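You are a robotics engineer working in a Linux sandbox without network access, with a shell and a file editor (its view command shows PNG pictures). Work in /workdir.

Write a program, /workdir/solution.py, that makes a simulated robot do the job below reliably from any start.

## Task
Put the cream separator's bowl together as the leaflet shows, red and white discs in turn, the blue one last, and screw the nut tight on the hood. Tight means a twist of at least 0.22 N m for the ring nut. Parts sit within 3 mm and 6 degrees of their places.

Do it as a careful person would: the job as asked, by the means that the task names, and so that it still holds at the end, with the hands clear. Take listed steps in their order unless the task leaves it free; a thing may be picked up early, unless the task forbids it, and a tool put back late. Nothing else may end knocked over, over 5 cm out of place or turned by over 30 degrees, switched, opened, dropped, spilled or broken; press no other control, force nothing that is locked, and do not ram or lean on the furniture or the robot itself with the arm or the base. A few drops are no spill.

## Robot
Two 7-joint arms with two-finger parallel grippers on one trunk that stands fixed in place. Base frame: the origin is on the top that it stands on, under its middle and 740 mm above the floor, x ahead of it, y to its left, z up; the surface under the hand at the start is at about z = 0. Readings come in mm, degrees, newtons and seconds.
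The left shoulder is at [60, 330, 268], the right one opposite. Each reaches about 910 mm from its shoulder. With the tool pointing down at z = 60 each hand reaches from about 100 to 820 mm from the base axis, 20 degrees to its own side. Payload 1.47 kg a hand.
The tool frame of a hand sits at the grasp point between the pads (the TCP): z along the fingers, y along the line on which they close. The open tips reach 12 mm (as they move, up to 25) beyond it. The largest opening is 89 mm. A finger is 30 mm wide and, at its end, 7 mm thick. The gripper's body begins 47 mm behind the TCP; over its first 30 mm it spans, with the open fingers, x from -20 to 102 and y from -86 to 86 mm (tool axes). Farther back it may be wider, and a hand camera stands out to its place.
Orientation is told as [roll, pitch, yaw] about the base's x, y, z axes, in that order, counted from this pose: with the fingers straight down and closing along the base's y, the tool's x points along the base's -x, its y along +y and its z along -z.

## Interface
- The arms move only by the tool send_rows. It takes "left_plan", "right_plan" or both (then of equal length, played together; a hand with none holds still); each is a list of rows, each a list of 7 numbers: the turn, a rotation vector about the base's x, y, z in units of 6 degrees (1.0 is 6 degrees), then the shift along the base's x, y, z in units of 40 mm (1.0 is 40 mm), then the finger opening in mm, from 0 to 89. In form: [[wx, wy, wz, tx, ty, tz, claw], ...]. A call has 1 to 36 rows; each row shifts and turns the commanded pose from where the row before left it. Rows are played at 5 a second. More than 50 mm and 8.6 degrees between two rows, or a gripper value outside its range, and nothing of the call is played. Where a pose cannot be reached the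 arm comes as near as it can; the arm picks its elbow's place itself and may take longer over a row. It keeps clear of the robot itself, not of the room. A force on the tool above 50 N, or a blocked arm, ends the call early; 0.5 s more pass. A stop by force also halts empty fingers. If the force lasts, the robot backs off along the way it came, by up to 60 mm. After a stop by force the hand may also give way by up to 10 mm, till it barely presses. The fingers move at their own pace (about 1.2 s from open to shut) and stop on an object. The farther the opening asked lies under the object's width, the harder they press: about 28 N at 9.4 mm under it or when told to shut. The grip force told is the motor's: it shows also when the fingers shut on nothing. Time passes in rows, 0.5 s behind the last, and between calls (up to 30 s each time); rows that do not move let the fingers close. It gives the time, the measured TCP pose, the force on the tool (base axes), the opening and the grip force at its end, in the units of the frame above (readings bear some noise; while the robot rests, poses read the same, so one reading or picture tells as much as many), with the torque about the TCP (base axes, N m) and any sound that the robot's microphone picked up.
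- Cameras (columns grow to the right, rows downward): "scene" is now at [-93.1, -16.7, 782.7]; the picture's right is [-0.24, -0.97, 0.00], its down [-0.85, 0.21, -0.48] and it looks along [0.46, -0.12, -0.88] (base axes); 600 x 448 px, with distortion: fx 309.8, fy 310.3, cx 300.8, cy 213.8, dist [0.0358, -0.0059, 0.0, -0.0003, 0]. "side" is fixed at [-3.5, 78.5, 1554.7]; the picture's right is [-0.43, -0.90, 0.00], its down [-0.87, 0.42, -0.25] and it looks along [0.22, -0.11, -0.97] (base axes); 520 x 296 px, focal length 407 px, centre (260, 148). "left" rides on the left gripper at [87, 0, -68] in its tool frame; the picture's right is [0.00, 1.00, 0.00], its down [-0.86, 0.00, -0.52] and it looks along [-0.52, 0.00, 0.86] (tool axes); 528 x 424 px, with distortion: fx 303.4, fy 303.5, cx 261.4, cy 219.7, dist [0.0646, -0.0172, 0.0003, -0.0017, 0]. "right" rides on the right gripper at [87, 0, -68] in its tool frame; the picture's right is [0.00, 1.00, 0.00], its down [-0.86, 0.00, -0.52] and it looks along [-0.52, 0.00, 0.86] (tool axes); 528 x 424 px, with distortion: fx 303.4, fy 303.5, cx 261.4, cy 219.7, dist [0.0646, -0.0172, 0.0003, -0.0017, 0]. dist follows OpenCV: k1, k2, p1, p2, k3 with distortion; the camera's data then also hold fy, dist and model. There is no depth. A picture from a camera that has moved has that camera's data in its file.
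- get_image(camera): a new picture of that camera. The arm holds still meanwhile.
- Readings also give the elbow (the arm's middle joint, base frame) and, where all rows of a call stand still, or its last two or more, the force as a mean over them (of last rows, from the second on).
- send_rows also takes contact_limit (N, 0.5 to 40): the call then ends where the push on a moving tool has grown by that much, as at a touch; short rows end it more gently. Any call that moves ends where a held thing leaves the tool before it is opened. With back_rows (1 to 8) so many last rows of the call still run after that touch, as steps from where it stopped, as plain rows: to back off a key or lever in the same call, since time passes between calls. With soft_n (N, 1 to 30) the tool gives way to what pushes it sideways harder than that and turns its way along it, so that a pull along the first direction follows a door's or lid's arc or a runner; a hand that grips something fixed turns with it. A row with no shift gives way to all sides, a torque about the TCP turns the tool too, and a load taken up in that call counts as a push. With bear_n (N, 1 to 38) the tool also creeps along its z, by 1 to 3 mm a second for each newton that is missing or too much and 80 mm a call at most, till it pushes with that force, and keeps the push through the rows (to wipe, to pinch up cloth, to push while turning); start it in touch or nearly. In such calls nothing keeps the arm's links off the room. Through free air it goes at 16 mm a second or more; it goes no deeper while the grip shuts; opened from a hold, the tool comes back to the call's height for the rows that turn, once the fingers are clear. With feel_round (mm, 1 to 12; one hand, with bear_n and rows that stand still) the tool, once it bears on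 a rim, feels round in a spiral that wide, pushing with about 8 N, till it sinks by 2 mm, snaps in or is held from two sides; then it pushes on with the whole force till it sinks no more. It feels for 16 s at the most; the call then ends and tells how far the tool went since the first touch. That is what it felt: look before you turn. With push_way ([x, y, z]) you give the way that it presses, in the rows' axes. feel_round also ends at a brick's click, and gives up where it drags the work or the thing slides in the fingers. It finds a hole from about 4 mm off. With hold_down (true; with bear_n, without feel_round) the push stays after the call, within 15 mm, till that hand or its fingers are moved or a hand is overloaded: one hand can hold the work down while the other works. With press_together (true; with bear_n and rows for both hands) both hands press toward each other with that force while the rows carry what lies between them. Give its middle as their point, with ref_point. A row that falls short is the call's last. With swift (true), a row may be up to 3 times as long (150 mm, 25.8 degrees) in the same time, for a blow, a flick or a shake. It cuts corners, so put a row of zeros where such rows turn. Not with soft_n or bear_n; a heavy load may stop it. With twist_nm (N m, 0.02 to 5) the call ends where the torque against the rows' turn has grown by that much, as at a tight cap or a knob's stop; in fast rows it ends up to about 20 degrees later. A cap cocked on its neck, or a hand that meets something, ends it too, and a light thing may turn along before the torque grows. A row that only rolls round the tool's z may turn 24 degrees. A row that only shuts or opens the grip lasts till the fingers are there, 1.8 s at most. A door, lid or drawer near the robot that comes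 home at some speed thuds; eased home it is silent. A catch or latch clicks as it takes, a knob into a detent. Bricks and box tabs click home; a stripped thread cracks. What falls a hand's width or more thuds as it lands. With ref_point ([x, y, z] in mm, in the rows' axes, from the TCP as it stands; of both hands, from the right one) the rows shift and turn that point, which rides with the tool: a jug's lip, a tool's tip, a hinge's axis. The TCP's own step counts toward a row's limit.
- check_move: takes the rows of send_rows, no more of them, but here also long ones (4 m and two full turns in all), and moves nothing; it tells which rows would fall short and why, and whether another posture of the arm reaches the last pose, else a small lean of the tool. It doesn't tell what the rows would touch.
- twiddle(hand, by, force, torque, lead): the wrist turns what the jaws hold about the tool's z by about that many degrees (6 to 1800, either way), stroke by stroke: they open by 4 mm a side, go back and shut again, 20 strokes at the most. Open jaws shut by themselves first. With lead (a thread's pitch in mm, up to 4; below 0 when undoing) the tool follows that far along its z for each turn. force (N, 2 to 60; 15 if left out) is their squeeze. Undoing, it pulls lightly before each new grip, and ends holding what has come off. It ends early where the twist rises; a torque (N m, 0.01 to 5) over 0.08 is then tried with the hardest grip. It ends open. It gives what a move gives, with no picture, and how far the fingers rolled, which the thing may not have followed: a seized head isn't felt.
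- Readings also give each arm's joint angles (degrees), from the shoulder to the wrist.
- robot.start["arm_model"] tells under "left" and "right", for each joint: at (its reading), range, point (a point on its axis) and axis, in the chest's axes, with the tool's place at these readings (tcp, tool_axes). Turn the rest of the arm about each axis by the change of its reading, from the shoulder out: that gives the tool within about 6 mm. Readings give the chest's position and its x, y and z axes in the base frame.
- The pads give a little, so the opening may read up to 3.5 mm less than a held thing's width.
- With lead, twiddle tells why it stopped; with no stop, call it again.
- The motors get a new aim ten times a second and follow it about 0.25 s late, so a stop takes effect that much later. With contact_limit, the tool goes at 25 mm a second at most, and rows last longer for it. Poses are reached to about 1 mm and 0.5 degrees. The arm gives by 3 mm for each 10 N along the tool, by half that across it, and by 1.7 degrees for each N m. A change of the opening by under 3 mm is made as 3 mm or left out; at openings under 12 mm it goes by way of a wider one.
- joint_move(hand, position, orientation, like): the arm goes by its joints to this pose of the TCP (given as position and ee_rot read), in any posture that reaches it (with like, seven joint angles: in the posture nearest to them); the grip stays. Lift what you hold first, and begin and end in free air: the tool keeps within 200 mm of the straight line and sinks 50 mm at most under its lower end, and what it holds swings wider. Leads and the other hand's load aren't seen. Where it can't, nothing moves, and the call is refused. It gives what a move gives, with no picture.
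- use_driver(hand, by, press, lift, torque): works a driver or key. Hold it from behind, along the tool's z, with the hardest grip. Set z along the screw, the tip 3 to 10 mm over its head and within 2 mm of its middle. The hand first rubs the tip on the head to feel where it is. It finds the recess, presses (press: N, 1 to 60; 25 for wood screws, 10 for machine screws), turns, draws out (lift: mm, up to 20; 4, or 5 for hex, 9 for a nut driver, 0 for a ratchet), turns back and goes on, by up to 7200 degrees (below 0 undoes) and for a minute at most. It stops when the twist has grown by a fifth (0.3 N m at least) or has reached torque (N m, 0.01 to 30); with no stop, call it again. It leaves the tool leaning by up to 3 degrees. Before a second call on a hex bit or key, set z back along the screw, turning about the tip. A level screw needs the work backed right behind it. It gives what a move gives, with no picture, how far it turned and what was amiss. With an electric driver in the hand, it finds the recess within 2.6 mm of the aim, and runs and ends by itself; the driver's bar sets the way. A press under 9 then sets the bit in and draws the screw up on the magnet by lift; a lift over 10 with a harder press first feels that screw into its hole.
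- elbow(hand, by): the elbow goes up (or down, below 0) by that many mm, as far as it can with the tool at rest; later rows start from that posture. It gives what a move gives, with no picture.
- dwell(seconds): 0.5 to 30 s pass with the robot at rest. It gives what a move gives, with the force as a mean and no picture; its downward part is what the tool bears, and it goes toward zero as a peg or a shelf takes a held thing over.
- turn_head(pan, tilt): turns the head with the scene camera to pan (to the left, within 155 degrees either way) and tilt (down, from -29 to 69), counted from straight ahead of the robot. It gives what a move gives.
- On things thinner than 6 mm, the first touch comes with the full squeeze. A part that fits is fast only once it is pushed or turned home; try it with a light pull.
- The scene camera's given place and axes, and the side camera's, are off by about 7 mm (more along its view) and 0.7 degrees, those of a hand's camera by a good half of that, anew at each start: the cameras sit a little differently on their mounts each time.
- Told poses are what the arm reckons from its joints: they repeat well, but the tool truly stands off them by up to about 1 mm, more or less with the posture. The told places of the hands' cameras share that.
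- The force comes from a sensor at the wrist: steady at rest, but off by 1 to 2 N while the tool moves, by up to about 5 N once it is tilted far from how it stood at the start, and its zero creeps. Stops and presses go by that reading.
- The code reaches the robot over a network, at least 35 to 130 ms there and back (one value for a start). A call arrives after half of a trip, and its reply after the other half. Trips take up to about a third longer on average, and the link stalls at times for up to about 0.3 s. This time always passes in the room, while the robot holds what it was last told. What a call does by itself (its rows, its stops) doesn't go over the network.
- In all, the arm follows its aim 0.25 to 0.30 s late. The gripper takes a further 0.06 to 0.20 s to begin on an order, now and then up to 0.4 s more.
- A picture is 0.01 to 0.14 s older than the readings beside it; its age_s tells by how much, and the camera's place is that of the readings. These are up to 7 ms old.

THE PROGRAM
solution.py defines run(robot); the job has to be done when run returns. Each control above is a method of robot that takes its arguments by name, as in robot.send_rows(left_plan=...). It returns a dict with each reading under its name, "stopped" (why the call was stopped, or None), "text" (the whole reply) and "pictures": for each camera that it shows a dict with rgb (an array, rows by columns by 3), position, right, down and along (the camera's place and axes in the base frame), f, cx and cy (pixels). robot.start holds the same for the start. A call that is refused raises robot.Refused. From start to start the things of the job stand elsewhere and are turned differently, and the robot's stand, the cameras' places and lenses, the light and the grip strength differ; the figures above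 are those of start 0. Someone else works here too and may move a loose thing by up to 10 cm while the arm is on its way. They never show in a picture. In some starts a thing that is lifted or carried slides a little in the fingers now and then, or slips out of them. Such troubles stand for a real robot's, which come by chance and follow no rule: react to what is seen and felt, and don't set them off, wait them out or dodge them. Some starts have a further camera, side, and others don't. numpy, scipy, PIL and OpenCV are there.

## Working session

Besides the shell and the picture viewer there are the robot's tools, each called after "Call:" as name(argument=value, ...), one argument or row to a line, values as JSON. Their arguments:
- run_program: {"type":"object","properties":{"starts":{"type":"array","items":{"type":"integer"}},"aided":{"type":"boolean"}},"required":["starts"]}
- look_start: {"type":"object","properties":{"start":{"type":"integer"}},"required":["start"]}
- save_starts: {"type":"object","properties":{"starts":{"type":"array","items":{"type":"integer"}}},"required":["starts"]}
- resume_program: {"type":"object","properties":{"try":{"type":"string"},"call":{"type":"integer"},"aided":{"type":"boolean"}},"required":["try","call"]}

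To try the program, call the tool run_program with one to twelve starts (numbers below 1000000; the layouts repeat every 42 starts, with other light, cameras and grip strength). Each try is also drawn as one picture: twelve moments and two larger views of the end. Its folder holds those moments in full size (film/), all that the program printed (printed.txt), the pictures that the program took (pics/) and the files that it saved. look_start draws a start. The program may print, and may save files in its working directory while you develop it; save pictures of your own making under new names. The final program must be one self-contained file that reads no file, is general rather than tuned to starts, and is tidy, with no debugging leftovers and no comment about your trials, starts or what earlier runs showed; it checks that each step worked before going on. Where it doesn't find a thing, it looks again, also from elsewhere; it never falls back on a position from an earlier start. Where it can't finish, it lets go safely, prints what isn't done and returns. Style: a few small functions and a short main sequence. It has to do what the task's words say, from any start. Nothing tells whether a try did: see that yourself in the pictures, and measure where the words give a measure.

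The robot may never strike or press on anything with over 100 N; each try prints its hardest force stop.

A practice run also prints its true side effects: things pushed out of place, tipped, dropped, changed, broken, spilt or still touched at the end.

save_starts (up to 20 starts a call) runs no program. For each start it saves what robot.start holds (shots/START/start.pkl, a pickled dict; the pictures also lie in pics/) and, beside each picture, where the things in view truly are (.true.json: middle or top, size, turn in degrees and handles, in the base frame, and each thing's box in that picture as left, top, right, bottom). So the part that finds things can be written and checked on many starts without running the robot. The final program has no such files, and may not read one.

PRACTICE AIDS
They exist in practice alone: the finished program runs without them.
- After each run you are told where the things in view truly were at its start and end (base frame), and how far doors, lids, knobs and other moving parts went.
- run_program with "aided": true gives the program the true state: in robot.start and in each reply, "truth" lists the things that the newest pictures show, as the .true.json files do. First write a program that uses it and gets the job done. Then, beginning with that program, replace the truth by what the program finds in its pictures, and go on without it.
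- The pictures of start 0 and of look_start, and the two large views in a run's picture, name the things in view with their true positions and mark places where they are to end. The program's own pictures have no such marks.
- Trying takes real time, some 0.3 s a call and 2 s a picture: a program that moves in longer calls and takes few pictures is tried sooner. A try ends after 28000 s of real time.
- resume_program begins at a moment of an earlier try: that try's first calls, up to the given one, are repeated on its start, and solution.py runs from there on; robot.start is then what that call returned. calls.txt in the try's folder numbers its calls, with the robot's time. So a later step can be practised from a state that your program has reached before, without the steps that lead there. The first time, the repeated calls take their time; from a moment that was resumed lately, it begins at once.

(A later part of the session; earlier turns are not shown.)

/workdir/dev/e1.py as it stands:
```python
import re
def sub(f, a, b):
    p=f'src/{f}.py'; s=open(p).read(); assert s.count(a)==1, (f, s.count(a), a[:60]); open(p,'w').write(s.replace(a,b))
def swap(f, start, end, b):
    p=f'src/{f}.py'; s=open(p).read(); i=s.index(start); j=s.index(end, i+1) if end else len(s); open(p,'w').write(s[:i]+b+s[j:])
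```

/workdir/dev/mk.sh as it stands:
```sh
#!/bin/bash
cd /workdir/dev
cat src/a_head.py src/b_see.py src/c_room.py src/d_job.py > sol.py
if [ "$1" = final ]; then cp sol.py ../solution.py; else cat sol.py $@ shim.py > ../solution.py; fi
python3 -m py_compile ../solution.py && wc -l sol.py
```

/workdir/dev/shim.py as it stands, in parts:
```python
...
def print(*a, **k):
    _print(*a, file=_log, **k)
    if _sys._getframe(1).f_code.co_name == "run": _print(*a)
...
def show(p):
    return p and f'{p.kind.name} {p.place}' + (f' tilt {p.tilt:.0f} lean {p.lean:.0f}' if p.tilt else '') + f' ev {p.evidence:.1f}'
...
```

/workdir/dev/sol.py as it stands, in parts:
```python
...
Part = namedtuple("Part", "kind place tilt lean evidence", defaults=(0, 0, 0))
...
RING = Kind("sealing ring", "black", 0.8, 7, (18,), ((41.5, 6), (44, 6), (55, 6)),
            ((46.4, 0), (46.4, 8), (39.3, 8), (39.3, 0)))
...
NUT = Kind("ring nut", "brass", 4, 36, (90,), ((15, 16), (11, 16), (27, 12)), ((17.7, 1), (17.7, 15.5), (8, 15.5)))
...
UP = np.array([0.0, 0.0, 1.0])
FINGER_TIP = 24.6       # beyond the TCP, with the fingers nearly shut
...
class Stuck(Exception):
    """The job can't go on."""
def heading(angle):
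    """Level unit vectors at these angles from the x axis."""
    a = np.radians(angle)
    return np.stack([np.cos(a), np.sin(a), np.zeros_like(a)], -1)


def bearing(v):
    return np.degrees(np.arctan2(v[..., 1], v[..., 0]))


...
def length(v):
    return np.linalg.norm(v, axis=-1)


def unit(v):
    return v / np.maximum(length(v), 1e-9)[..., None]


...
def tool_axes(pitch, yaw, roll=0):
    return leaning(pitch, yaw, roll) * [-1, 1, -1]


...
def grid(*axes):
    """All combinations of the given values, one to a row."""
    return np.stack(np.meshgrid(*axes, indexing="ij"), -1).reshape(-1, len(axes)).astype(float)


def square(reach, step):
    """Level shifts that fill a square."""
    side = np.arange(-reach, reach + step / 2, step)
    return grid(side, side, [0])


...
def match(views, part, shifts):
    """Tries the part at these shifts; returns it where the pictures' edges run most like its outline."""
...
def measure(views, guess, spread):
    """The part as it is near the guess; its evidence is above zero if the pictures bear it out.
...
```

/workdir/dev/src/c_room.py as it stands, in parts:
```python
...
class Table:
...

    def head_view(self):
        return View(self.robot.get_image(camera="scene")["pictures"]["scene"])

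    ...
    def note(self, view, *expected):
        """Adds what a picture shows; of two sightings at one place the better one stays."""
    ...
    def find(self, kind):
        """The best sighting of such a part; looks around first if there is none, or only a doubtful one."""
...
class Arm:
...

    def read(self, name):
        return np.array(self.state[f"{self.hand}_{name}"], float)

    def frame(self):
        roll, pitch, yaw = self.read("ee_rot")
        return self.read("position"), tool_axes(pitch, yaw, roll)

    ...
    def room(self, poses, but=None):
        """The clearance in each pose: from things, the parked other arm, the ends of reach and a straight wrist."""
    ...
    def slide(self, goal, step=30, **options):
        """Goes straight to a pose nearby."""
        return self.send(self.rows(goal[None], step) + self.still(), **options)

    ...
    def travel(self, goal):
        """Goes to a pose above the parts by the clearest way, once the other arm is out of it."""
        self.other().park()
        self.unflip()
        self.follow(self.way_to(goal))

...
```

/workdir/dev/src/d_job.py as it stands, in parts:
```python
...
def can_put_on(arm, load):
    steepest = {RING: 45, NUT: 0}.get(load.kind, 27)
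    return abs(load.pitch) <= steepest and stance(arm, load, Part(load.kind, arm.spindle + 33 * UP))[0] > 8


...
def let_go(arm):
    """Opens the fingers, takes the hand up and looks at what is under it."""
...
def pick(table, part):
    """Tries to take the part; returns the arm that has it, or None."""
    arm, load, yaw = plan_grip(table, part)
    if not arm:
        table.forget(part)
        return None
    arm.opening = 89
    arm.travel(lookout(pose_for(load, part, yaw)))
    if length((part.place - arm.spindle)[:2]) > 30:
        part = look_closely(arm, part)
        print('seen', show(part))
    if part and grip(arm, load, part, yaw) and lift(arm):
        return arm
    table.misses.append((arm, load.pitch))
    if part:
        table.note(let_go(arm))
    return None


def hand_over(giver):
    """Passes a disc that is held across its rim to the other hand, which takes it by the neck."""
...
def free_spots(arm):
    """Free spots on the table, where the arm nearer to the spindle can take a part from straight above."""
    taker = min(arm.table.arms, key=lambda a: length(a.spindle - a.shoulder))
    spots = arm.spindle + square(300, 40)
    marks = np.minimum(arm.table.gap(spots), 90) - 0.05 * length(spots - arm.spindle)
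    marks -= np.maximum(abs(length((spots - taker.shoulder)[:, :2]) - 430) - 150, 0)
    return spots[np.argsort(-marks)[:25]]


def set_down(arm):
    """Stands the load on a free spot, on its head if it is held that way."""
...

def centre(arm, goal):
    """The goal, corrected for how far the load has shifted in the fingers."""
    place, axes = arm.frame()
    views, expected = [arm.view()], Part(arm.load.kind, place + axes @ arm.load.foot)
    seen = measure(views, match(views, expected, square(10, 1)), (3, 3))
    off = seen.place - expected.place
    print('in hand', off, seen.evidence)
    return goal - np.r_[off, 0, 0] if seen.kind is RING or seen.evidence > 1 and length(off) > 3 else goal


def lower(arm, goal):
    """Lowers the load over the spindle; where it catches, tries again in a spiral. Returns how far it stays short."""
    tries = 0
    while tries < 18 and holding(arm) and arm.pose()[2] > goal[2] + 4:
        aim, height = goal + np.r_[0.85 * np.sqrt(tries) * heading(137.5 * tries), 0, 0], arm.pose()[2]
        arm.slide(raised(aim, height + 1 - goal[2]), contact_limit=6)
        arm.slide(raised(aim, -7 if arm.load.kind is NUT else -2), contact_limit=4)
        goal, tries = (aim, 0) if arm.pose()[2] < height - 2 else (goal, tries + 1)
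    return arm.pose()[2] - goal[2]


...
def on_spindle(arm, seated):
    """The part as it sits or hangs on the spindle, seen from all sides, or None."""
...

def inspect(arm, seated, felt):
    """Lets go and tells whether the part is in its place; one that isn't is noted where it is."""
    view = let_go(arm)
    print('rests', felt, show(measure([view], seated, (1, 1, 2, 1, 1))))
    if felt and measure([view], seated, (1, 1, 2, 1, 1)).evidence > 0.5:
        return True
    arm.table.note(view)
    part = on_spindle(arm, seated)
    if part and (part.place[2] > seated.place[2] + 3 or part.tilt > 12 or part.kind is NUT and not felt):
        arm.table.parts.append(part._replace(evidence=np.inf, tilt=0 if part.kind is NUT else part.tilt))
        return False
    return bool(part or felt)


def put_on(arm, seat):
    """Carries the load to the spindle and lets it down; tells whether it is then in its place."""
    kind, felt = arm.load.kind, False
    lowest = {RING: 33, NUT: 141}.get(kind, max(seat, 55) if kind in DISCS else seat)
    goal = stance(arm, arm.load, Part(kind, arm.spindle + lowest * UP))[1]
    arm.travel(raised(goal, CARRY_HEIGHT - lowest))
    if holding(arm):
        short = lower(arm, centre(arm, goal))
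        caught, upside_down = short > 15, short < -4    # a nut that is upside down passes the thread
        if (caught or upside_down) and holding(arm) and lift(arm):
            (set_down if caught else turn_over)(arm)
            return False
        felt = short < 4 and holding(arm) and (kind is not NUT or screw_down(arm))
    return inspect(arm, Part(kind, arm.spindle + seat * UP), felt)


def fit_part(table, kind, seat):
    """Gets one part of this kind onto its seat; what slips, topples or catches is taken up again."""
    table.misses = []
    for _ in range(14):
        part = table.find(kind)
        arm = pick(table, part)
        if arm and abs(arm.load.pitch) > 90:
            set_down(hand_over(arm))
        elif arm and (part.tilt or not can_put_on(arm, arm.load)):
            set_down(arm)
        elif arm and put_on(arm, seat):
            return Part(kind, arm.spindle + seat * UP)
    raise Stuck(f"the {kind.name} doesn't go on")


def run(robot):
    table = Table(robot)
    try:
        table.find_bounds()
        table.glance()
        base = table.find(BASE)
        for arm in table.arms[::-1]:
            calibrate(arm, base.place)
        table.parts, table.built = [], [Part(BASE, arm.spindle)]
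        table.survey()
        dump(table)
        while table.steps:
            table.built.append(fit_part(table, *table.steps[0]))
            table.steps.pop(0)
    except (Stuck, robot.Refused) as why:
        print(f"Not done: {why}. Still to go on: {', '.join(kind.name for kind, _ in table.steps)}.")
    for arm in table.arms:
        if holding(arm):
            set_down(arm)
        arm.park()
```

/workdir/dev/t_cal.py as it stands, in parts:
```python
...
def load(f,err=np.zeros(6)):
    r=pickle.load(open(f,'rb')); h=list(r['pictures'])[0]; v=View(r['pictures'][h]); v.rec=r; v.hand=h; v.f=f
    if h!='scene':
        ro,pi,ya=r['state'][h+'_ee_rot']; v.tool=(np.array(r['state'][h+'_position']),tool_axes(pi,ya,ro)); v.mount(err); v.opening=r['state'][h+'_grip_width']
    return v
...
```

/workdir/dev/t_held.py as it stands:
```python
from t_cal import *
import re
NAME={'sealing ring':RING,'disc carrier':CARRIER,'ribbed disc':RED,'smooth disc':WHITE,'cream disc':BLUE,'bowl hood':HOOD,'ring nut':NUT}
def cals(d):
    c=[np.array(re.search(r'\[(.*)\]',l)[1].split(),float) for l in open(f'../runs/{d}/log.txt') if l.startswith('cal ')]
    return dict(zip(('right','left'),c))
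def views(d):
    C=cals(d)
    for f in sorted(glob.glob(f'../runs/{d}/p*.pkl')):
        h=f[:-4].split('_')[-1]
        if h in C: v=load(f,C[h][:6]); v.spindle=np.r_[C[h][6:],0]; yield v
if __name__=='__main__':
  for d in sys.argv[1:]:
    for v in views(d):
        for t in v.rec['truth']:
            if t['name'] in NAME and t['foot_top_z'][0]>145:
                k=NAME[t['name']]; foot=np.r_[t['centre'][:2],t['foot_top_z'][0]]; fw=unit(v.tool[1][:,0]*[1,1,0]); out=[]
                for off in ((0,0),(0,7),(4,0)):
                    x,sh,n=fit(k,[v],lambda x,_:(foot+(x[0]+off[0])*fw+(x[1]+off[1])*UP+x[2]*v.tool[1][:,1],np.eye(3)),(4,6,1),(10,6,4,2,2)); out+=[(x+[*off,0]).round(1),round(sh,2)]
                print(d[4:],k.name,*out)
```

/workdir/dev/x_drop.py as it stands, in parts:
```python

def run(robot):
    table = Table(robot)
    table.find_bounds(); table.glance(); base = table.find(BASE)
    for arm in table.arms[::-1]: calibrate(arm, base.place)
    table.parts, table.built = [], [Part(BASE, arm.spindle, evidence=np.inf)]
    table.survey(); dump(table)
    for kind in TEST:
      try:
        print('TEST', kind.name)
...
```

```bash
cd /workdir/dev && for k in 'sealing ring' 'disc carrier' 'red disc' 'white disc' 'blue disc' hood 'ring nut'; do echo "$k: $(cat ../runs/02[13]*/log.txt | grep "^rests True $k" | sed 's/.*ev //' | sort -g | tr '\n' ' ')"; done
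cat > t_hand.py <<'EOF'
from t_held import *
import os
R={}
for d in sorted(os.listdir('../runs')):
    if d[:3]<'021': continue
    L=open(f'../runs/{d}/log.txt').read(); C=cals(d)
    for m in re.finditer(r"centre>view (p\d+) ",L):
        f=glob.glob(f'../runs/{d}/{m[1]}_*')[0]; h=f[:-4].split('_')[-1]
        v=load(f,C[h][:6]); sp=np.r_[C[h][6:],0]
        ts=[t for t in v.rec['truth'] if t['name'] in NAME and t['foot_top_z'][0]>145]
        if not ts: continue
        t=ts[0]; K=NAME[t['name']]; true=np.r_[t['centre'][:2],t['foot_top_z'][0]].astype(float)
        b=[t for t in v.rec['truth'] if 'base' in t['name']]
        if b: true[:2]+=sp[:2]-b[0]['centre'][:2]
        fw=unit(v.tool[1][:,0]*[1,1,0]); sd=v.tool[1][:,1]; A=np.array([fw,sd,UP]).T
        exp=Part(K,sp+165*UP)
        m2=match([v],exp,grid(np.arange(-10,10.1,0.5),[0],range(-10,3))@A.T)
        e=(m2.place-true)@A
        R.setdefault(K.name,[]).append([*e,m2.evidence])
        if abs(e[0])>2 or abs((true-exp.place)@A).max()>3 and K is not RING: print(d,m[1],K.name,'true',(true-exp.place)@A,t['tilt'],'err',e,round(m2.evidence,2))
for k,e in R.items(): e=np.array(e); print(k,len(e),e.mean(0),e.std(0),abs(e).max(0),e[:,3].min())
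EOF
python3 t_hand.py
```

```text
sealing ring: 0.4 0.8 1.7 2.8 2.9 3.0 3.0 3.0 3.1 3.1 3.1 3.2 3.2 3.3 3.4 3.7 
disc carrier: -1.1 -0.2 0.0 0.1 0.2 0.2 0.3 0.3 0.9 1.4 1.5 1.5 1.8 2.8 2.9 
red disc: -0.4 0.5 0.8 1.3 1.3 1.6 1.6 1.6 1.8 1.8 1.9 1.9 1.9 1.9 2.0 2.0 2.0 2.2 2.2 2.3 2.3 2.3 2.4 2.4 2.5 2.5 2.5 2.5 2.6 2.6 2.7 2.7 2.7 2.7 2.8 2.8 2.8 2.8 3.0 3.0 3.0 3.0 3.1 3.2 3.4 
white disc: -0.7 -0.0 1.0 1.1 1.2 1.3 1.3 1.4 1.4 1.6 1.7 1.7 1.8 1.8 1.9 1.9 2.0 2.0 2.2 2.2 2.3 2.3 2.3 2.3 2.4 2.4 2.4 2.4 2.6 2.6 2.6 2.6 2.7 2.7 2.8 3.0 3.0 3.0 3.1 3.1 3.1 3.3 3.4 3.7 
blue disc: 1.4 2.5 2.6 2.8 2.8 2.9 2.9 3.0 3.1 3.2 3.2 3.2 3.4 3.5 3.8 
hood: 2.1 2.5 2.7 2.9 3.0 3.1 3.2 3.2 3.3 3.3 3.6 3.7 3.9 4.1 4.6 
ring nut: -1.2 -0.1 0.1 0.3 0.3 0.4 0.4 0.5 0.7 0.9 1.0 1.1 1.6 1.8 3.1 
021_start11 p070 ring nut true [-1.24  1.05 -1.  ] 0 err [-2.76 -1.06 -3.  ] 0.55
021_start13 p067 ring nut true [0.3  0.29 0.  ] 0 err [-3.8  -0.29 -4.  ] 0.69
023_start18 p022 sealing ring true [-0.43 -0.99  0.  ] 1 err [-2.57  0.98  2.  ] 0.39
023_start18 p081 ring nut true [ 1.35 -0.85 -1.  ] 1 err [-2.35  0.86 -2.  ] 0.57
023_start20 p062 ring nut true [ 0.12 -0.72 -1.  ] 0 err [-2.62  0.72 -1.  ] 0.54
023_start25 p062 ring nut true [ 0.28 -1.23 -1.  ] 1 err [-4.28  1.26 -3.  ] 0.53
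sealing ring 16 [-0.67  0.23  1.81  0.42] [0.75 0.64 1.74 0.04] [2.57 1.64 6.   0.49] 0.31621189158926527
disc carrier 15 [-0.45 -0.02 -0.07  0.6 ] [0.89 0.58 0.57 0.04] [1.9  0.99 1.   0.65] 0.5154756804885395
red disc 45 [-0.05  0.02 -0.07  0.62] [0.74 0.5  0.8  0.04] [1.58 1.12 2.   0.74] 0.5208182678625883
white disc 44 [0.17 0.04 0.41 0.51] [0.81 0.69 0.65 0.06] [1.75 1.74 2.   0.65] 0.3854880985610167
blue disc 15 [-0.13  0.17  0.13  0.59] [0.52 0.41 0.72 0.02] [1.18 0.72 2.   0.64] 0.5453703855680392
hood 15 [-0.69 -0.21 -0.27  0.62] [0.74 0.54 0.44 0.02] [1.65 1.57 1.   0.67] 0.5825727642550256
ring nut 15 [-1.58  0.03 -1.07  0.57] [1.46 0.66 1.39 0.05] [4.28 1.26 4.   0.69] 0.49697761248612193
```

```bash
cd /workdir/dev && sed -i 's/\[0\],range(-10,3))@A.T/[0],[0])@A.T/' t_hand.py && python3 t_hand.py; for r in 021_start9 023_start22 023_start25; do W=200 ./lg $r | sed -n '/^in hand/,$p' | head -6; done
```

```text
021_start8 p038 red disc true [-1.92  0.52 -2.  ] 0 err [ 2.42 -0.52  2.  ] 0.6
021_start9 p022 sealing ring true [-4.03 -0.82 -7.  ] 3 err [-2.47  0.81  7.  ] 0.23
sealing ring 16 [-0.51  0.23  1.88  0.34] [0.79 0.64 3.62 0.07] [ 2.47  1.67 14.    0.49] 0.2077699778417979
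disc carrier 15 [-0.12 -0.02  0.6   0.59] [0.68 0.58 0.49 0.04] [1.39 0.99 1.   0.64] 0.5114695013793419
red disc 45 [0.2  0.02 0.36 0.61] [0.72 0.5  0.56 0.05] [2.42 1.12 2.   0.73] 0.4743834518817497
white disc 44 [0.13 0.04 0.43 0.5 ] [0.73 0.69 0.54 0.06] [1.74 1.74 1.   0.65] 0.3778151184499838
blue disc 15 [-0.07  0.17  0.2   0.58] [0.49 0.41 0.65 0.02] [1.01 0.72 1.   0.63] 0.5257045104161453
hood 15 [-0.03 -0.21  0.6   0.59] [0.7  0.54 0.61 0.03] [1.42 1.57 2.   0.62] 0.5447941034395238
ring nut 15 [-0.11  0.03  0.53  0.56] [0.93 0.66 0.5  0.05] [1.98 1.23 1.   0.64] 0.49697761248612193
in hand [-6. 4. 0.] -inf
[91] fit_part>put_on>slide t158 r [337.2 -159.7 192.8] [-0.1 45.2 165.7] F [0.9 0. 0.] w 6.4 J [43 -40 9 168 -53 45 102] E [-55 -427 525] 
[92] put_on>lower>slide t164 r [337.2 -159.8 61.5] [-0.3 44.9 165.6] F [1.1 0.5 0.3] w 6.4 J [30 -9 19 165 -91 36 147] E [54 -314 565] STOP CONTACT
[93] let_go>release>set_fingers t165 r [337.4 -159.6 62.] [-0.4 44.9 165.5] F [1.3 1.7 0.3] w 13.6 J [30 -9 19 165 -91 36 147] E [54 -314 565] 
[94] inspect>let_go>slide t167 r [337. -160.7 219.6] [-0.1 44.8 165.7] F [0.7 -0.5 0.] w 13.9 J [44 -44 9 166 -48 48 96] E [-66 -441 514] 
[95] inspect>let_go>set_fingers t169 r [336.9 -160.4 219.8] [0.3 44.8 166.] F [0.8 0.2 0.1] w 88.7 J [44 -44 9 166 -48 48 96] E [-65 -440 515] 
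in hand [1.1 -1.5 0.] 1.939492885540245
[95] put_on>lower>slide t170 l [337.7 -156.6 195.7] [-0.2 45. 157.] F [0.1 0.6 -2.1] w 6.8 J [-57 -10 121 128 -60 24 96] E [55 239 551] 
[96] put_on>lower>slide t177 l [337.4 -155.2 60.1] [-0.1 45. 156.6] F [0.1 0.8 -1.3] w 6.8 J [-60 -42 118 126 -69 -2 122] E [-6 121 470] STOP CONTACT
[97] let_go>release>set_fingers t178 l [337.6 -155.1 60.4] [-0.2 45. 156.6] F [0.6 1.1 -0.3] w 13.7 J [-60 -42 118 126 -69 -2 122] E [-6 121 470] 
[98] inspect>let_go>slide t180 l [337.5 -155.2 219.7] [-0.1 45. 156.6] F [0.4 0.8 -1.9] w 14.0 J [-54 -6 119 127 -60 28 93] E [66 260 557] 
[99] inspect>let_go>set_fingers t182 l [337.6 -155.3 219.6] [-0.2 45. 156.6] F [0.4 0.7 -2.2] w 88.8 J [-54 -6 119 127 -61 28 93] E [65 259 557] 
in hand [-5.4 -3.6 0.] -3.3999999999999995
[96] put_on>lower>slide t163 r [377.3 93. 194.9] [-0.2 45. -92.3] F [0.3 -0.1 0.3] w 7.6 J [71 0 -23 134 73 28 -102] E [95 -291 561] 
[97] put_on>lower>slide t169 r [377.7 92.7 61.2] [0.5 45. -91.8] F [0.2 -0.1 0.2] w 7.6 J [71 20 -24 131 105 34 -133] E [129 -198 526] 
[98] let_go>release>set_fingers t170 r [377.7 92.7 61.2] [0.5 45. -91.8] F [0.4 -0.1 0.5] w 14.4 J [71 20 -24 131 105 34 -133] E [129 -198 526] 
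[99] inspect>let_go>slide t172 r [377.4 92.6 220.4] [-0.1 45. -92.2] F [0.3 0. 0.1] w 14.4 J [71 -3 -23 134 66 29 -95] E [90 -307 563] 
[100] inspect>let_go>set_fingers t174 r [377.5 92.6 220.2] [-0.1 45. -92.2] F [0.4 0. -0.1] w 88.8 J [71 -3 -23 134 66 29 -95] E [90 -307 563] 
```

```bash
cd /workdir/dev && cp -r src src_023 && cat > /tmp/ed.py <<'EOF'
from e1 import *
swap('d_job','def centre(','def lower(','''def centre(arm, goal):
    """The goal, corrected for how far the load has slid along the pads."""
    place, axes = arm.frame()
    expected = Part(arm.load.kind, place + axes @ arm.load.foot)
    off = match([arm.view()], expected, np.linspace(-10, 10, 41)[:, None] * heading(goal[4])).place - expected.place
    print('in hand', off)
    return goal - np.r_[off, 0, 0] if expected.kind is RING or length(off) > 2.5 else goal


''')
swap('d_job','def inspect(','def put_on(','''def nudge(table, ring):
    """Pushes a ring that hangs on the base's boss toward the middle, with shut fingers."""
    options = []
    for arm in table.arms:
        out = unit((ring.place - arm.spindle) * [1, 1, 0])
        tips = [ring.place * [1, 1, 0] + 66 * out + z * UP for z in (170, 22)] + [arm.spindle + 50 * out + 22 * UP]
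        for yaw in bearing(arm.spindle - arm.shoulder) + np.arange(30, 331, 10):
            if heading(yaw) @ out > 0:
                way = np.array([np.r_[tip - tool_axes(45, yaw) @ [-11, 0, FINGER_TIP], 45, yaw] for tip in tips])
                options.append((arm.room(way, arm.spindle).min(), arm, way))
    room, arm, (above, beside, home) = max(options, key=lambda option: option[0])
    print('nudge', room, arm.hand, home)
    arm.opening = 0
    arm.travel(above)
    for pose in (beside, home, beside):
        arm.slide(pose, contact_limit=3)
    let_go(arm)


def inspect(arm, seated, felt):
    """Lets go and tells whether the part is in its place; one that isn't is noted where it is."""
    view = let_go(arm)
    print('rests', felt, show(measure([view], seated, (1, 1, 2, 1, 1))))
    if felt and measure([view], seated, (1, 1, 2, 1, 1)).evidence > (2 if seated.kind is RING else 0.5):
        return True
    arm.table.note(view)
    for _ in range(4):
        part = on_spindle(arm, seated)
        hanging = part and (part.place[2] > seated.place[2] + 3 or part.tilt > 12)
        if not (hanging and part.kind is RING):
            break
        nudge(arm.table, part)
    if hanging or part and part.kind is NUT and not felt:
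        arm.table.parts.append(part._replace(evidence=np.inf, tilt=0 if part.kind is NUT else part.tilt))
        return False
    return bool(part or felt)


''')
swap('d_job','def fit_part(','def run(','''def fit_part(table, kind, seat):
    """Tries once to get a part of this kind onto its seat; tells whether it is there."""
    part, nearer = table.find(kind), table.nearer_arm()
    arm = pick(table, part)
    if not arm:
        return nearer.at_spindle(part) and inspect(nearer, Part(kind, nearer.spindle + seat * UP), False)
    if not part.tilt and can_put_on(arm, arm.load):
        return put_on(arm, seat)
    set_down(hand_over(arm) if abs(arm.load.pitch) > 90 else arm)
    return False


''')
sub('d_job','''            table.built.append(fit_part(table, *table.steps[0]))
            table.steps.pop(0)
''','''            kind, seat = table.steps[0]
            if not any(fit_part(table, kind, seat) for _ in range(14)):
                raise Stuck(f"the {kind.name} doesn't go on")
            table.built.append(Part(kind, arm.spindle + seat * UP))
            table.steps, table.misses = table.steps[1:], []
''')
sub('d_job','''    if length((part.place - arm.spindle)[:2]) > 30:''','''    if not arm.at_spindle(part):''')
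sub('d_job','''    taker = min(arm.table.arms, key=lambda a: length(a.spindle - a.shoulder))
    spots = arm.spindle + square(300, 40)
''','''    taker, spots = arm.table.nearer_arm(), arm.spindle + square(300, 40)
''')
sub('c_room','''    def head_view(self):''','''    def nearer_arm(self):
        return min(self.arms, key=lambda arm: length(arm.spindle - arm.shoulder))

    def head_view(self):''')
sub('c_room','''    def read(self, name):''','''    def at_spindle(self, part):
        return length((part.place - self.spindle)[:2]) < 30

    def read(self, name):''')
EOF
python3 /tmp/ed.py 2>&1 || PYTHONPATH=. python3 /tmp/ed.py; cat x_drop.py | head -50
```

```text
Traceback (most recent call last):
  File "/tmp/ed.py", line 1, in <module>
    from e1 import *
ModuleNotFoundError: No module named 'e1'


def run(robot):
    table = Table(robot)
    table.find_bounds(); table.glance(); base = table.find(BASE)
    for arm in table.arms[::-1]: calibrate(arm, base.place)
    table.parts, table.built = [], [Part(BASE, arm.spindle, evidence=np.inf)]
    table.survey(); dump(table)
    for kind in TEST:
      try:
        print('TEST', kind.name)
        table.steps = [(kind, 0)] + list(STEPS)
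        arm = pick(table, table.find(kind)) or pick(table, table.find(kind))
        keep = [p for p in table.parts if p.kind is kind]
        opts = []
        for spot in sorted(grid(range(200, 520, 40), range(-400, 401, 40), [0]), key=lambda s: -table.gap(s))[:14]:
            for z in (90, 130, 170, 220):
                P = np.array([np.r_[spot[:2], z, PITCH.get(kind, 90), bearing(spot - arm.shoulder) + tw] for tw in range(60, 301, 20)])
                r = arm.room(P); opts.append((min(r.max(), 20) * 10 - z + table.gap(spot), P[r.argmax()]))
        pose = max(opts, key=lambda o: o[0])[1]
        arm.travel(raised(pose, 260 - pose[2])); arm.slide(pose)
        table.note(let_go(arm))
        for _ in range(5):
            mine = lambda: best(p for p in table.parts if p.kind is kind and all(length(p.place - q.place) > 25 for q in keep))
            if not mine(): table.survey()
            part = mine()
            print('TEST sees', show(part))
            if not part: continue
            if not part.tilt and part.evidence > 3.5: break
            arm = pick(table, part)
            if arm and abs(arm.load.pitch) > 90: set_down(hand_over(arm))
            elif arm: set_down(arm)
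      except Stuck as why:
        print('TEST stuck', why)
    arm = table.arms[0]; arm.travel(arm.polar(450, -20, 300, 85, 180)); arm.follow(arm.way_to(arm.polar(400, -20, 300, 0, 280))); arm.travel(arm.polar(400, -40, 300, 0, 180))
    for arm in table.arms: arm.park()
TEST = (HOOD, CARRIER, BLUE, NUT, WHITE)
PITCH = {}
```

```bash
cd /workdir/dev && grep -c 'def nudge' src/d_job.py && grep -n 'nearer_arm\|at_spindle' src/*.py && cat > x_ring.py <<'EOF'


STEPS = STEPS[:2]
_centre = centre
_once = [0]
def centre(arm, goal):
    goal = _centre(arm, goal)
    if arm.load.kind is RING and not _once[0]:
        _once[0] = 1
        rng = np.random.default_rng(int(abs(arm.spindle[0]) * 10))
        size = rng.choice([5, 7, 9, 13, 18])
        side = np.sign(arm.load.foot[1])
        off = size * heading(goal[4] + (rng.uniform(0, 360) if size < 8 else 180 + side * rng.uniform(0, 100)))
        print('TEST offset', off)
        goal = goal + np.r_[off, 0, 0] + [0, 0, 1.2 * size, 0, 0]
    return goal
EOF
./mk.sh x_ring.py
```

```text
1
src/c_room.py:12:    def nearer_arm(self):
src/c_room.py:106:    def at_spindle(self, part):
src/d_job.py:138:    if not arm.at_spindle(part):
src/d_job.py:170:    taker, spots = arm.table.nearer_arm(), arm.spindle + square(300, 40)
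src/d_job.py:339:    part, nearer = table.find(kind), table.nearer_arm()
src/d_job.py:342:        return nearer.at_spindle(part) and inspect(nearer, Part(kind, nearer.spindle + seat * UP), False)
1013 sol.py
```

Call:
run_program(
  starts=[24,25,26,27,28,29],
  aided=true,
)

```text
start 24: the program ran to its end; ended at 736 s after 396 calls; force stops 0; side effects: none; picture: runs/024_start24/film.png
truly, at the start (base frame, mm): sealing ring middle [121.0, -102.0, 4.0], turned -123.0 degrees; disc carrier middle [144.0, 181.0, 42.0], turned -164.0 degrees; ribbed disc middle [470.0, 197.0, 13.0], turned 3.0 degrees; smooth disc middle [177.0, -279.0, 13.0], turned -108.0 degrees; ribbed disc middle [351.0, -390.0, 13.0], turned 171.0 degrees; smooth disc middle [259.0, 103.0, 13.0], turned 53.0 degrees; ribbed disc middle [266.0, 353.0, 13.0], turned 77.0 degrees; smooth disc middle [231.0, -399.0, 13.0], turned -171.0 degrees; cream disc middle [408.0, 396.0, 18.0], turned -109.0 degrees; bowl hood middle [379.0, -524.0, 52.0], turned 81.0 degrees; ring nut middle [263.0, -252.0, 8.0], turned -177.0 degrees; separator leaflet middle [495.0, -91.0, 133.0], turned -80.0 degrees
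truly, at the end (base frame, mm): sealing ring middle [289.0, -59.0, 30.0], turned -36.0 degrees; disc carrier middle [120.0, 77.0, 22.0], turned 149.0 degrees; ribbed disc middle [470.0, 197.0, 13.0], turned 3.0 degrees; smooth disc middle [177.0, -279.0, 13.0], turned -108.0 degrees; ribbed disc middle [351.0, -390.0, 13.0], turned 171.0 degrees; smooth disc middle [259.0, 103.0, 13.0], turned 53.0 degrees; ribbed disc middle [266.0, 353.0, 13.0], turned 77.0 degrees; smooth disc middle [231.0, -399.0, 13.0], turned -171.0 degrees; cream disc middle [408.0, 396.0, 18.0], turned -109.0 degrees; bowl hood middle [379.0, -524.0, 52.0], turned 81.0 degrees; ring nut middle [263.0, -252.0, 8.0], turned -177.0 degrees
Not done: the disc carrier doesn't go on. Still to go on: disc carrier.

start 25: the program ran to its end; ended at 216 s after 125 calls; force stops 0; side effects: none; picture: runs/024_start25/film.png
truly, at the start (base frame, mm): sealing ring middle [291.0, 227.0, 4.0], turned 110.0 degrees; disc carrier middle [265.0, 351.0, 42.0], turned 91.0 degrees; ribbed disc middle [222.0, 486.0, 13.0], turned 28.0 degrees; smooth disc middle [424.0, -7.0, 13.0], turned 1.0 degrees; ribbed disc middle [442.0, -277.0, 13.0], turned -115.0 degrees; smooth disc middle [601.0, 284.0, 13.0], turned 6.0 degrees; ribbed disc middle [299.0, 629.0, 13.0], turned 168.0 degrees; smooth disc middle [261.0, -383.0, 13.0], turned -106.0 degrees; cream disc middle [543.0, 546.0, 18.0], turned 154.0 degrees; bowl hood middle [305.0, -170.0, 52.0], turned 10.0 degrees; ring nut middle [368.0, -82.0, 8.0], turned -174.0 degrees; separator leaflet middle [641.0, -7.0, 133.0], turned -83.0 degrees
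truly, at the end (base frame, mm): sealing ring middle [330.0, 100.0, 24.0], turned 122.0 degrees; disc carrier middle [330.0, 100.0, 76.0], turned 45.0 degrees; ribbed disc middle [222.0, 486.0, 13.0], turned 28.0 degrees; smooth disc middle [424.0, -7.0, 13.0], turned 1.0 degrees; ribbed disc middle [442.0, -277.0, 13.0], turned -115.0 degrees; smooth disc middle [601.0, 284.0, 13.0], turned 6.0 degrees; ribbed disc middle [299.0, 629.0, 13.0], turned 168.0 degrees; smooth disc middle [261.0, -383.0, 13.0], turned -106.0 degrees; cream disc middle [543.0, 546.0, 18.0], turned 154.0 degrees; bowl hood middle [305.0, -170.0, 52.0], turned 10.0 degrees; ring nut middle [368.0, -82.0, 8.0], turned -174.0 degrees

start 26: the program ran to its end; ended at 1470 s after 1130 calls; force stops 0; side effects: none; picture: runs/024_start26/film.png
truly, at the start (base frame, mm): sealing ring middle [296.0, -95.0, 4.0], turned 129.0 degrees; disc carrier middle [374.0, 49.0, 42.0], turned -79.0 degrees; ribbed disc middle [504.0, 139.0, 13.0], turned 15.0 degrees; smooth disc middle [242.0, -402.0, 13.0], turned 132.0 degrees; ribbed disc middle [394.0, -502.0, 13.0], turned -91.0 degrees; smooth disc middle [452.0, -145.0, 13.0], turned 86.0 degrees; ribbed disc middle [385.0, 225.0, 13.0], turned -145.0 degrees; smooth disc middle [346.0, -628.0, 13.0], turned -59.0 degrees; cream disc middle [244.0, 146.0, 18.0], turned -65.0 degrees; bowl hood middle [180.0, -624.0, 52.0], turned 2.0 degrees; ring nut middle [484.0, -250.0, 8.0], turned -86.0 degrees; separator leaflet middle [654.0, -211.0, 133.0], turned -92.0 degrees
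truly, at the end (base frame, mm): sealing ring middle [340.0, -207.0, 30.0], turned -148.0 degrees; disc carrier middle [330.0, -200.0, 86.0], turned -82.0 degrees; ribbed disc middle [504.0, 139.0, 13.0], turned 15.0 degrees; smooth disc middle [242.0, -402.0, 13.0], turned 132.0 degrees; ribbed disc middle [394.0, -502.0, 13.0], turned -91.0 degrees; smooth disc middle [452.0, -145.0, 13.0], turned 86.0 degrees; ribbed disc middle [385.0, 225.0, 13.0], turned -145.0 degrees; smooth disc middle [346.0, -628.0, 13.0], turned -59.0 degrees; cream disc middle [244.0, 146.0, 18.0], turned -65.0 degrees; bowl hood middle [180.0, -624.0, 52.0], turned 2.0 degrees; ring nut middle [484.0, -250.0, 8.0], turned -86.0 degrees
Not done: the disc carrier doesn't go on. Still to go on: disc carrier.

start 27: the program ran to its end; ended at 237 s after 139 calls; force stops 0; side effects: none; picture: runs/024_start27/film.png
truly, at the start (base frame, mm): sealing ring middle [271.0, -47.0, 4.0], turned 43.0 degrees; disc carrier middle [458.0, -171.0, 42.0], turned -30.0 degrees; ribbed disc middle [289.0, 115.0, 13.0], turned -6.0 degrees; smooth disc middle [424.0, -517.0, 13.0], turned -88.0 degrees; ribbed disc middle [111.0, -186.0, 13.0], turned -123.0 degrees; smooth disc middle [403.0, 29.0, 13.0], turned -135.0 degrees; ribbed disc middle [348.0, 282.0, 13.0], turned -164.0 degrees; smooth disc middle [281.0, -453.0, 13.0], turned 9.0 degrees; cream disc middle [528.0, 202.0, 18.0], turned 89.0 degrees; bowl hood middle [419.0, -300.0, 52.0], turned -28.0 degrees; ring nut middle [311.0, -292.0, 8.0], turned 42.0 degrees; separator leaflet middle [659.0, -180.0, 133.0], turned -91.0 degrees
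truly, at the end (base frame, mm): sealing ring middle [330.0, -150.0, 24.0], turned 68.0 degrees; disc carrier middle [330.0, -150.0, 76.0], turned -18.0 degrees; ribbed disc middle [289.0, 115.0, 13.0], turned -6.0 degrees; smooth disc middle [424.0, -517.0, 13.0], turned -88.0 degrees; ribbed disc middle [111.0, -186.0, 13.0], turned -123.0 degrees; smooth disc middle [403.0, 29.0, 13.0], turned -135.0 degrees; ribbed disc middle [348.0, 282.0, 13.0], turned -164.0 degrees; smooth disc middle [281.0, -453.0, 13.0], turned 9.0 degrees; cream disc middle [528.0, 202.0, 18.0], turned 89.0 degrees; bowl hood middle [419.0, -300.0, 52.0], turned -28.0 degrees; ring nut middle [311.0, -292.0, 8.0], turned 42.0 degrees

start 28: the program ran to its end; ended at 1607 s after 1202 calls; force stops 0; side effects: none; picture: runs/024_start28/film.png
truly, at the start (base frame, mm): sealing ring middle [166.0, 16.0, 4.0], turned -117.0 degrees; disc carrier middle [353.0, 56.0, 42.0], turned -169.0 degrees; ribbed disc middle [392.0, 180.0, 13.0], turned -120.0 degrees; smooth disc middle [166.0, -399.0, 13.0], turned 134.0 degrees; ribbed disc middle [238.0, -234.0, 13.0], turned -14.0 degrees; smooth disc middle [597.0, 163.0, 13.0], turned -17.0 degrees; ribbed disc middle [175.0, 153.0, 13.0], turned 11.0 degrees; smooth disc middle [283.0, -557.0, 13.0], turned -114.0 degrees; cream disc middle [521.0, 345.0, 18.0], turned -133.0 degrees; bowl hood middle [413.0, -445.0, 52.0], turned -111.0 degrees; ring nut middle [395.0, -218.0, 8.0], turned 59.0 degrees; separator leaflet middle [616.0, -180.0, 133.0], turned -96.0 degrees
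truly, at the end (base frame, mm): sealing ring middle [340.0, -95.0, 30.0], turned -177.0 degrees; disc carrier middle [330.0, -100.0, 86.0], turned -176.0 degrees; ribbed disc middle [392.0, 180.0, 13.0], turned -120.0 degrees; smooth disc middle [166.0, -399.0, 13.0], turned 134.0 degrees; ribbed disc middle [238.0, -234.0, 13.0], turned -14.0 degrees; smooth disc middle [597.0, 163.0, 13.0], turned -17.0 degrees; ribbed disc middle [175.0, 153.0, 13.0], turned 11.0 degrees; smooth disc middle [283.0, -557.0, 13.0], turned -114.0 degrees; cream disc middle [521.0, 345.0, 18.0], turned -133.0 degrees; bowl hood middle [413.0, -445.0, 52.0], turned -111.0 degrees; ring nut middle [395.0, -218.0, 8.0], turned 59.0 degrees
Not done: the disc carrier doesn't go on. Still to go on: disc carrier.

start 29: the program ran to its end; ended at 1599 s after 1129 calls; force stops 0; side effects: none; picture: runs/024_start29/film.png
truly, at the start (base frame, mm): sealing ring middle [165.0, 63.0, 4.0], turned -152.0 degrees; disc carrier middle [466.0, 97.0, 42.0], turned 171.0 degrees; ribbed disc middle [297.0, 149.0, 13.0], turned -138.0 degrees; smooth disc middle [258.0, -263.0, 13.0], turned -172.0 degrees; ribbed disc middle [468.0, -365.0, 13.0], turned -105.0 degrees; smooth disc middle [409.0, 303.0, 13.0], turned -129.0 degrees; ribbed disc middle [282.0, 458.0, 13.0], turned 157.0 degrees; smooth disc middle [198.0, -452.0, 13.0], turned -16.0 degrees; cream disc middle [454.0, 414.0, 18.0], turned 15.0 degrees; bowl hood middle [444.0, -139.0, 52.0], turned 164.0 degrees; ring nut middle [342.0, -275.0, 8.0], turned 54.0 degrees; separator leaflet middle [638.0, 54.0, 133.0], turned -94.0 degrees
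truly, at the end (base frame, mm): sealing ring middle [342.0, 0.0, 30.0], turned 134.0 degrees; disc carrier middle [330.0, 0.0, 86.0], turned 157.0 degrees; ribbed disc middle [297.0, 149.0, 13.0], turned -138.0 degrees; smooth disc middle [258.0, -263.0, 13.0], turned -172.0 degrees; ribbed disc middle [468.0, -365.0, 13.0], turned -105.0 degrees; smooth disc middle [409.0, 303.0, 13.0], turned -129.0 degrees; ribbed disc middle [282.0, 458.0, 13.0], turned 157.0 degrees; smooth disc middle [198.0, -452.0, 13.0], turned -16.0 degrees; cream disc middle [454.0, 414.0, 18.0], turned 15.0 degrees; bowl hood middle [444.0, -139.0, 52.0], turned 164.0 degrees; ring nut middle [342.0, -275.0, 8.0], turned 54.0 degrees
Not done: the disc carrier doesn't go on. Still to go on: disc carrier.
```

```bash
cd /workdir/dev && for s in 24 25 26 27 28 29; do echo "== $s"; W=200 ./lg 024_start$s 'TEST|nudge|^rests|^on spindle|^in hand|let_go>view' | sed -E 's/ J \[[^]]*\] E \[[^]]*\]//' | head -12; done
```

```text
== 24
in hand [0. 4. 0.]
TEST offset [7.7 -4.7 0.]
[99] inspect>let_go>view p023 [('sealing ring', [289, -59, 30], 18, 10)]
rests True sealing ring [279.9 -50.2 20.3] ev -inf
on spindle sealing ring [279.7 -50.8 18.1] tilt 5 lean 123 ev -3.6
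[130] pick>let_go>view p031 []
[140] pick>let_go>view p034 [('smooth disc', [259, 103, 13], 0, 0)]
[154] pick>let_go>view p037 [('smooth disc', [177, -279, 13], 0, 0)]
[191] pick>let_go>view p047 [('smooth disc', [259, 103, 13], 0, 0)]
[250] pick>let_go>view p064 [('smooth disc', [177, -279, 13], 0, 0)]
[293] pick>let_go>view p074 [('smooth disc', [259, 103, 13], 0, 0)]
[328] pick>let_go>view p084 [('smooth disc', [177, -279, 13], 0, 0)]
== 25
in hand [3. -1.9 0.]
TEST offset [5. 7.5 0.]
[100] inspect>let_go>view p023 [('sealing ring', [330, 100, 24], 0, 20)]
rests True sealing ring [330.5 98.9 22.5] ev 3.1
in hand [-0.4 0.3 0.]
[123] inspect>let_go>view p027 [('sealing ring', [330, 100, 24], 0, 20), ('disc carrier', [330, 100, 76], 0, 34)]
rests True disc carrier [330.2 100.8 33.6] ev 2.5
== 26
in hand [-0.8 0.5 0.]
TEST offset [6.6 -6.1 0.]
[100] inspect>let_go>view p023 [('sealing ring', [337, -211, 30], 18, 11)]
rests True sealing ring [329.8 -200. 20.8] ev -inf
on spindle sealing ring [330.2 -199.7 16.8] ev -4.9
in hand [0. 0. 0.]
[173] inspect>let_go>view p032 [('sealing ring', [339, -208, 30], 16, 10), ('disc carrier', [330, -200, 86], 1, 43)]
rests False disc carrier [328.5 -198.8 39.] ev 1.9
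on spindle disc carrier [329.2 -199.6 43.2] ev 7.2
in hand [0. 0. 0.]
[249] inspect>let_go>view p040 [('sealing ring', [340, -208, 30], 17, 9), ('disc carrier', [330, -200, 86], 1, 43)]
rests False disc carrier [328.3 -199.9 38.2] ev 1.5
== 27
in hand [0.3 1.5 0.]
TEST offset [1.6 -6.8 0.]
[96] inspect>let_go>view p023 [('sealing ring', [330, -150, 24], 0, 20)]
rests True sealing ring [330.9 -150. 24.2] ev 4.1
in hand [-0.4 -0.3 0.]
[116] inspect>let_go>view p027 [('sealing ring', [330, -150, 24], 0, 20), ('disc carrier', [330, -150, 76], 0, 34)]
rests True disc carrier [331.7 -148.9 36.] ev -0.9
on spindle disc carrier [330.1 -150.2 33.9] ev 3.7
== 28
in hand [0. -6. 0.]
TEST offset [8.7 2.3 0.]
[93] inspect>let_go>view p023 [('sealing ring', [340, -99, 31], 13, 16)]
rests True sealing ring [329.4 -100.5 18.8] ev 1.8
on spindle sealing ring [330.5 -100.1 19.3] tilt 6 lean -178 ev -2.6
[125] pick>let_go>view p031 [('disc carrier', [408, 53, 42], 0, 0)]
in hand [0. 0. 0.]
[183] inspect>let_go>view p035 [('sealing ring', [339, -98, 36], 1, 31), ('disc carrier', [330, -100, 82], 1, 39)]
rests False disc carrier [329.4 -100.5 37.4] ev 3.7
on spindle disc carrier [329.7 -99.9 39.] ev 8.7
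in hand [0.4 0.3 0.]
[257] inspect>let_go>view p043 [('sealing ring', [340, -95, 30], 15, 11), ('disc carrier', [330, -100, 86], 1, 43)]
== 29
in hand [0. -2.5 0.]
TEST offset [13. 0.8 0.]
[93] inspect>let_go>view p023 [('sealing ring', [344, -2, 30], 20, 4)]
rests True sealing ring [329.7 -1.1 20.4] ev 0.8
on spindle sealing ring [331.1 -1.5 19.7] tilt 6 lean 144 ev -inf
in hand [0. 0. 0.]
[170] inspect>let_go>view p032 [('sealing ring', [342, 0, 30], 16, 8), ('disc carrier', [330, 0, 86], 1, 43)]
rests False disc carrier [329.4 0.4 38.8] ev 2.0
on spindle disc carrier [330.2 -0.5 43.8] ev 7.0
in hand [-0.3 -0.4 0.]
[245] inspect>let_go>view p040 [('sealing ring', [342, 0, 31], 16, 9), ('disc carrier', [330, 0, 86], 1, 43)]
rests False disc carrier [329.2 -2. 38.6] ev 3.0
```

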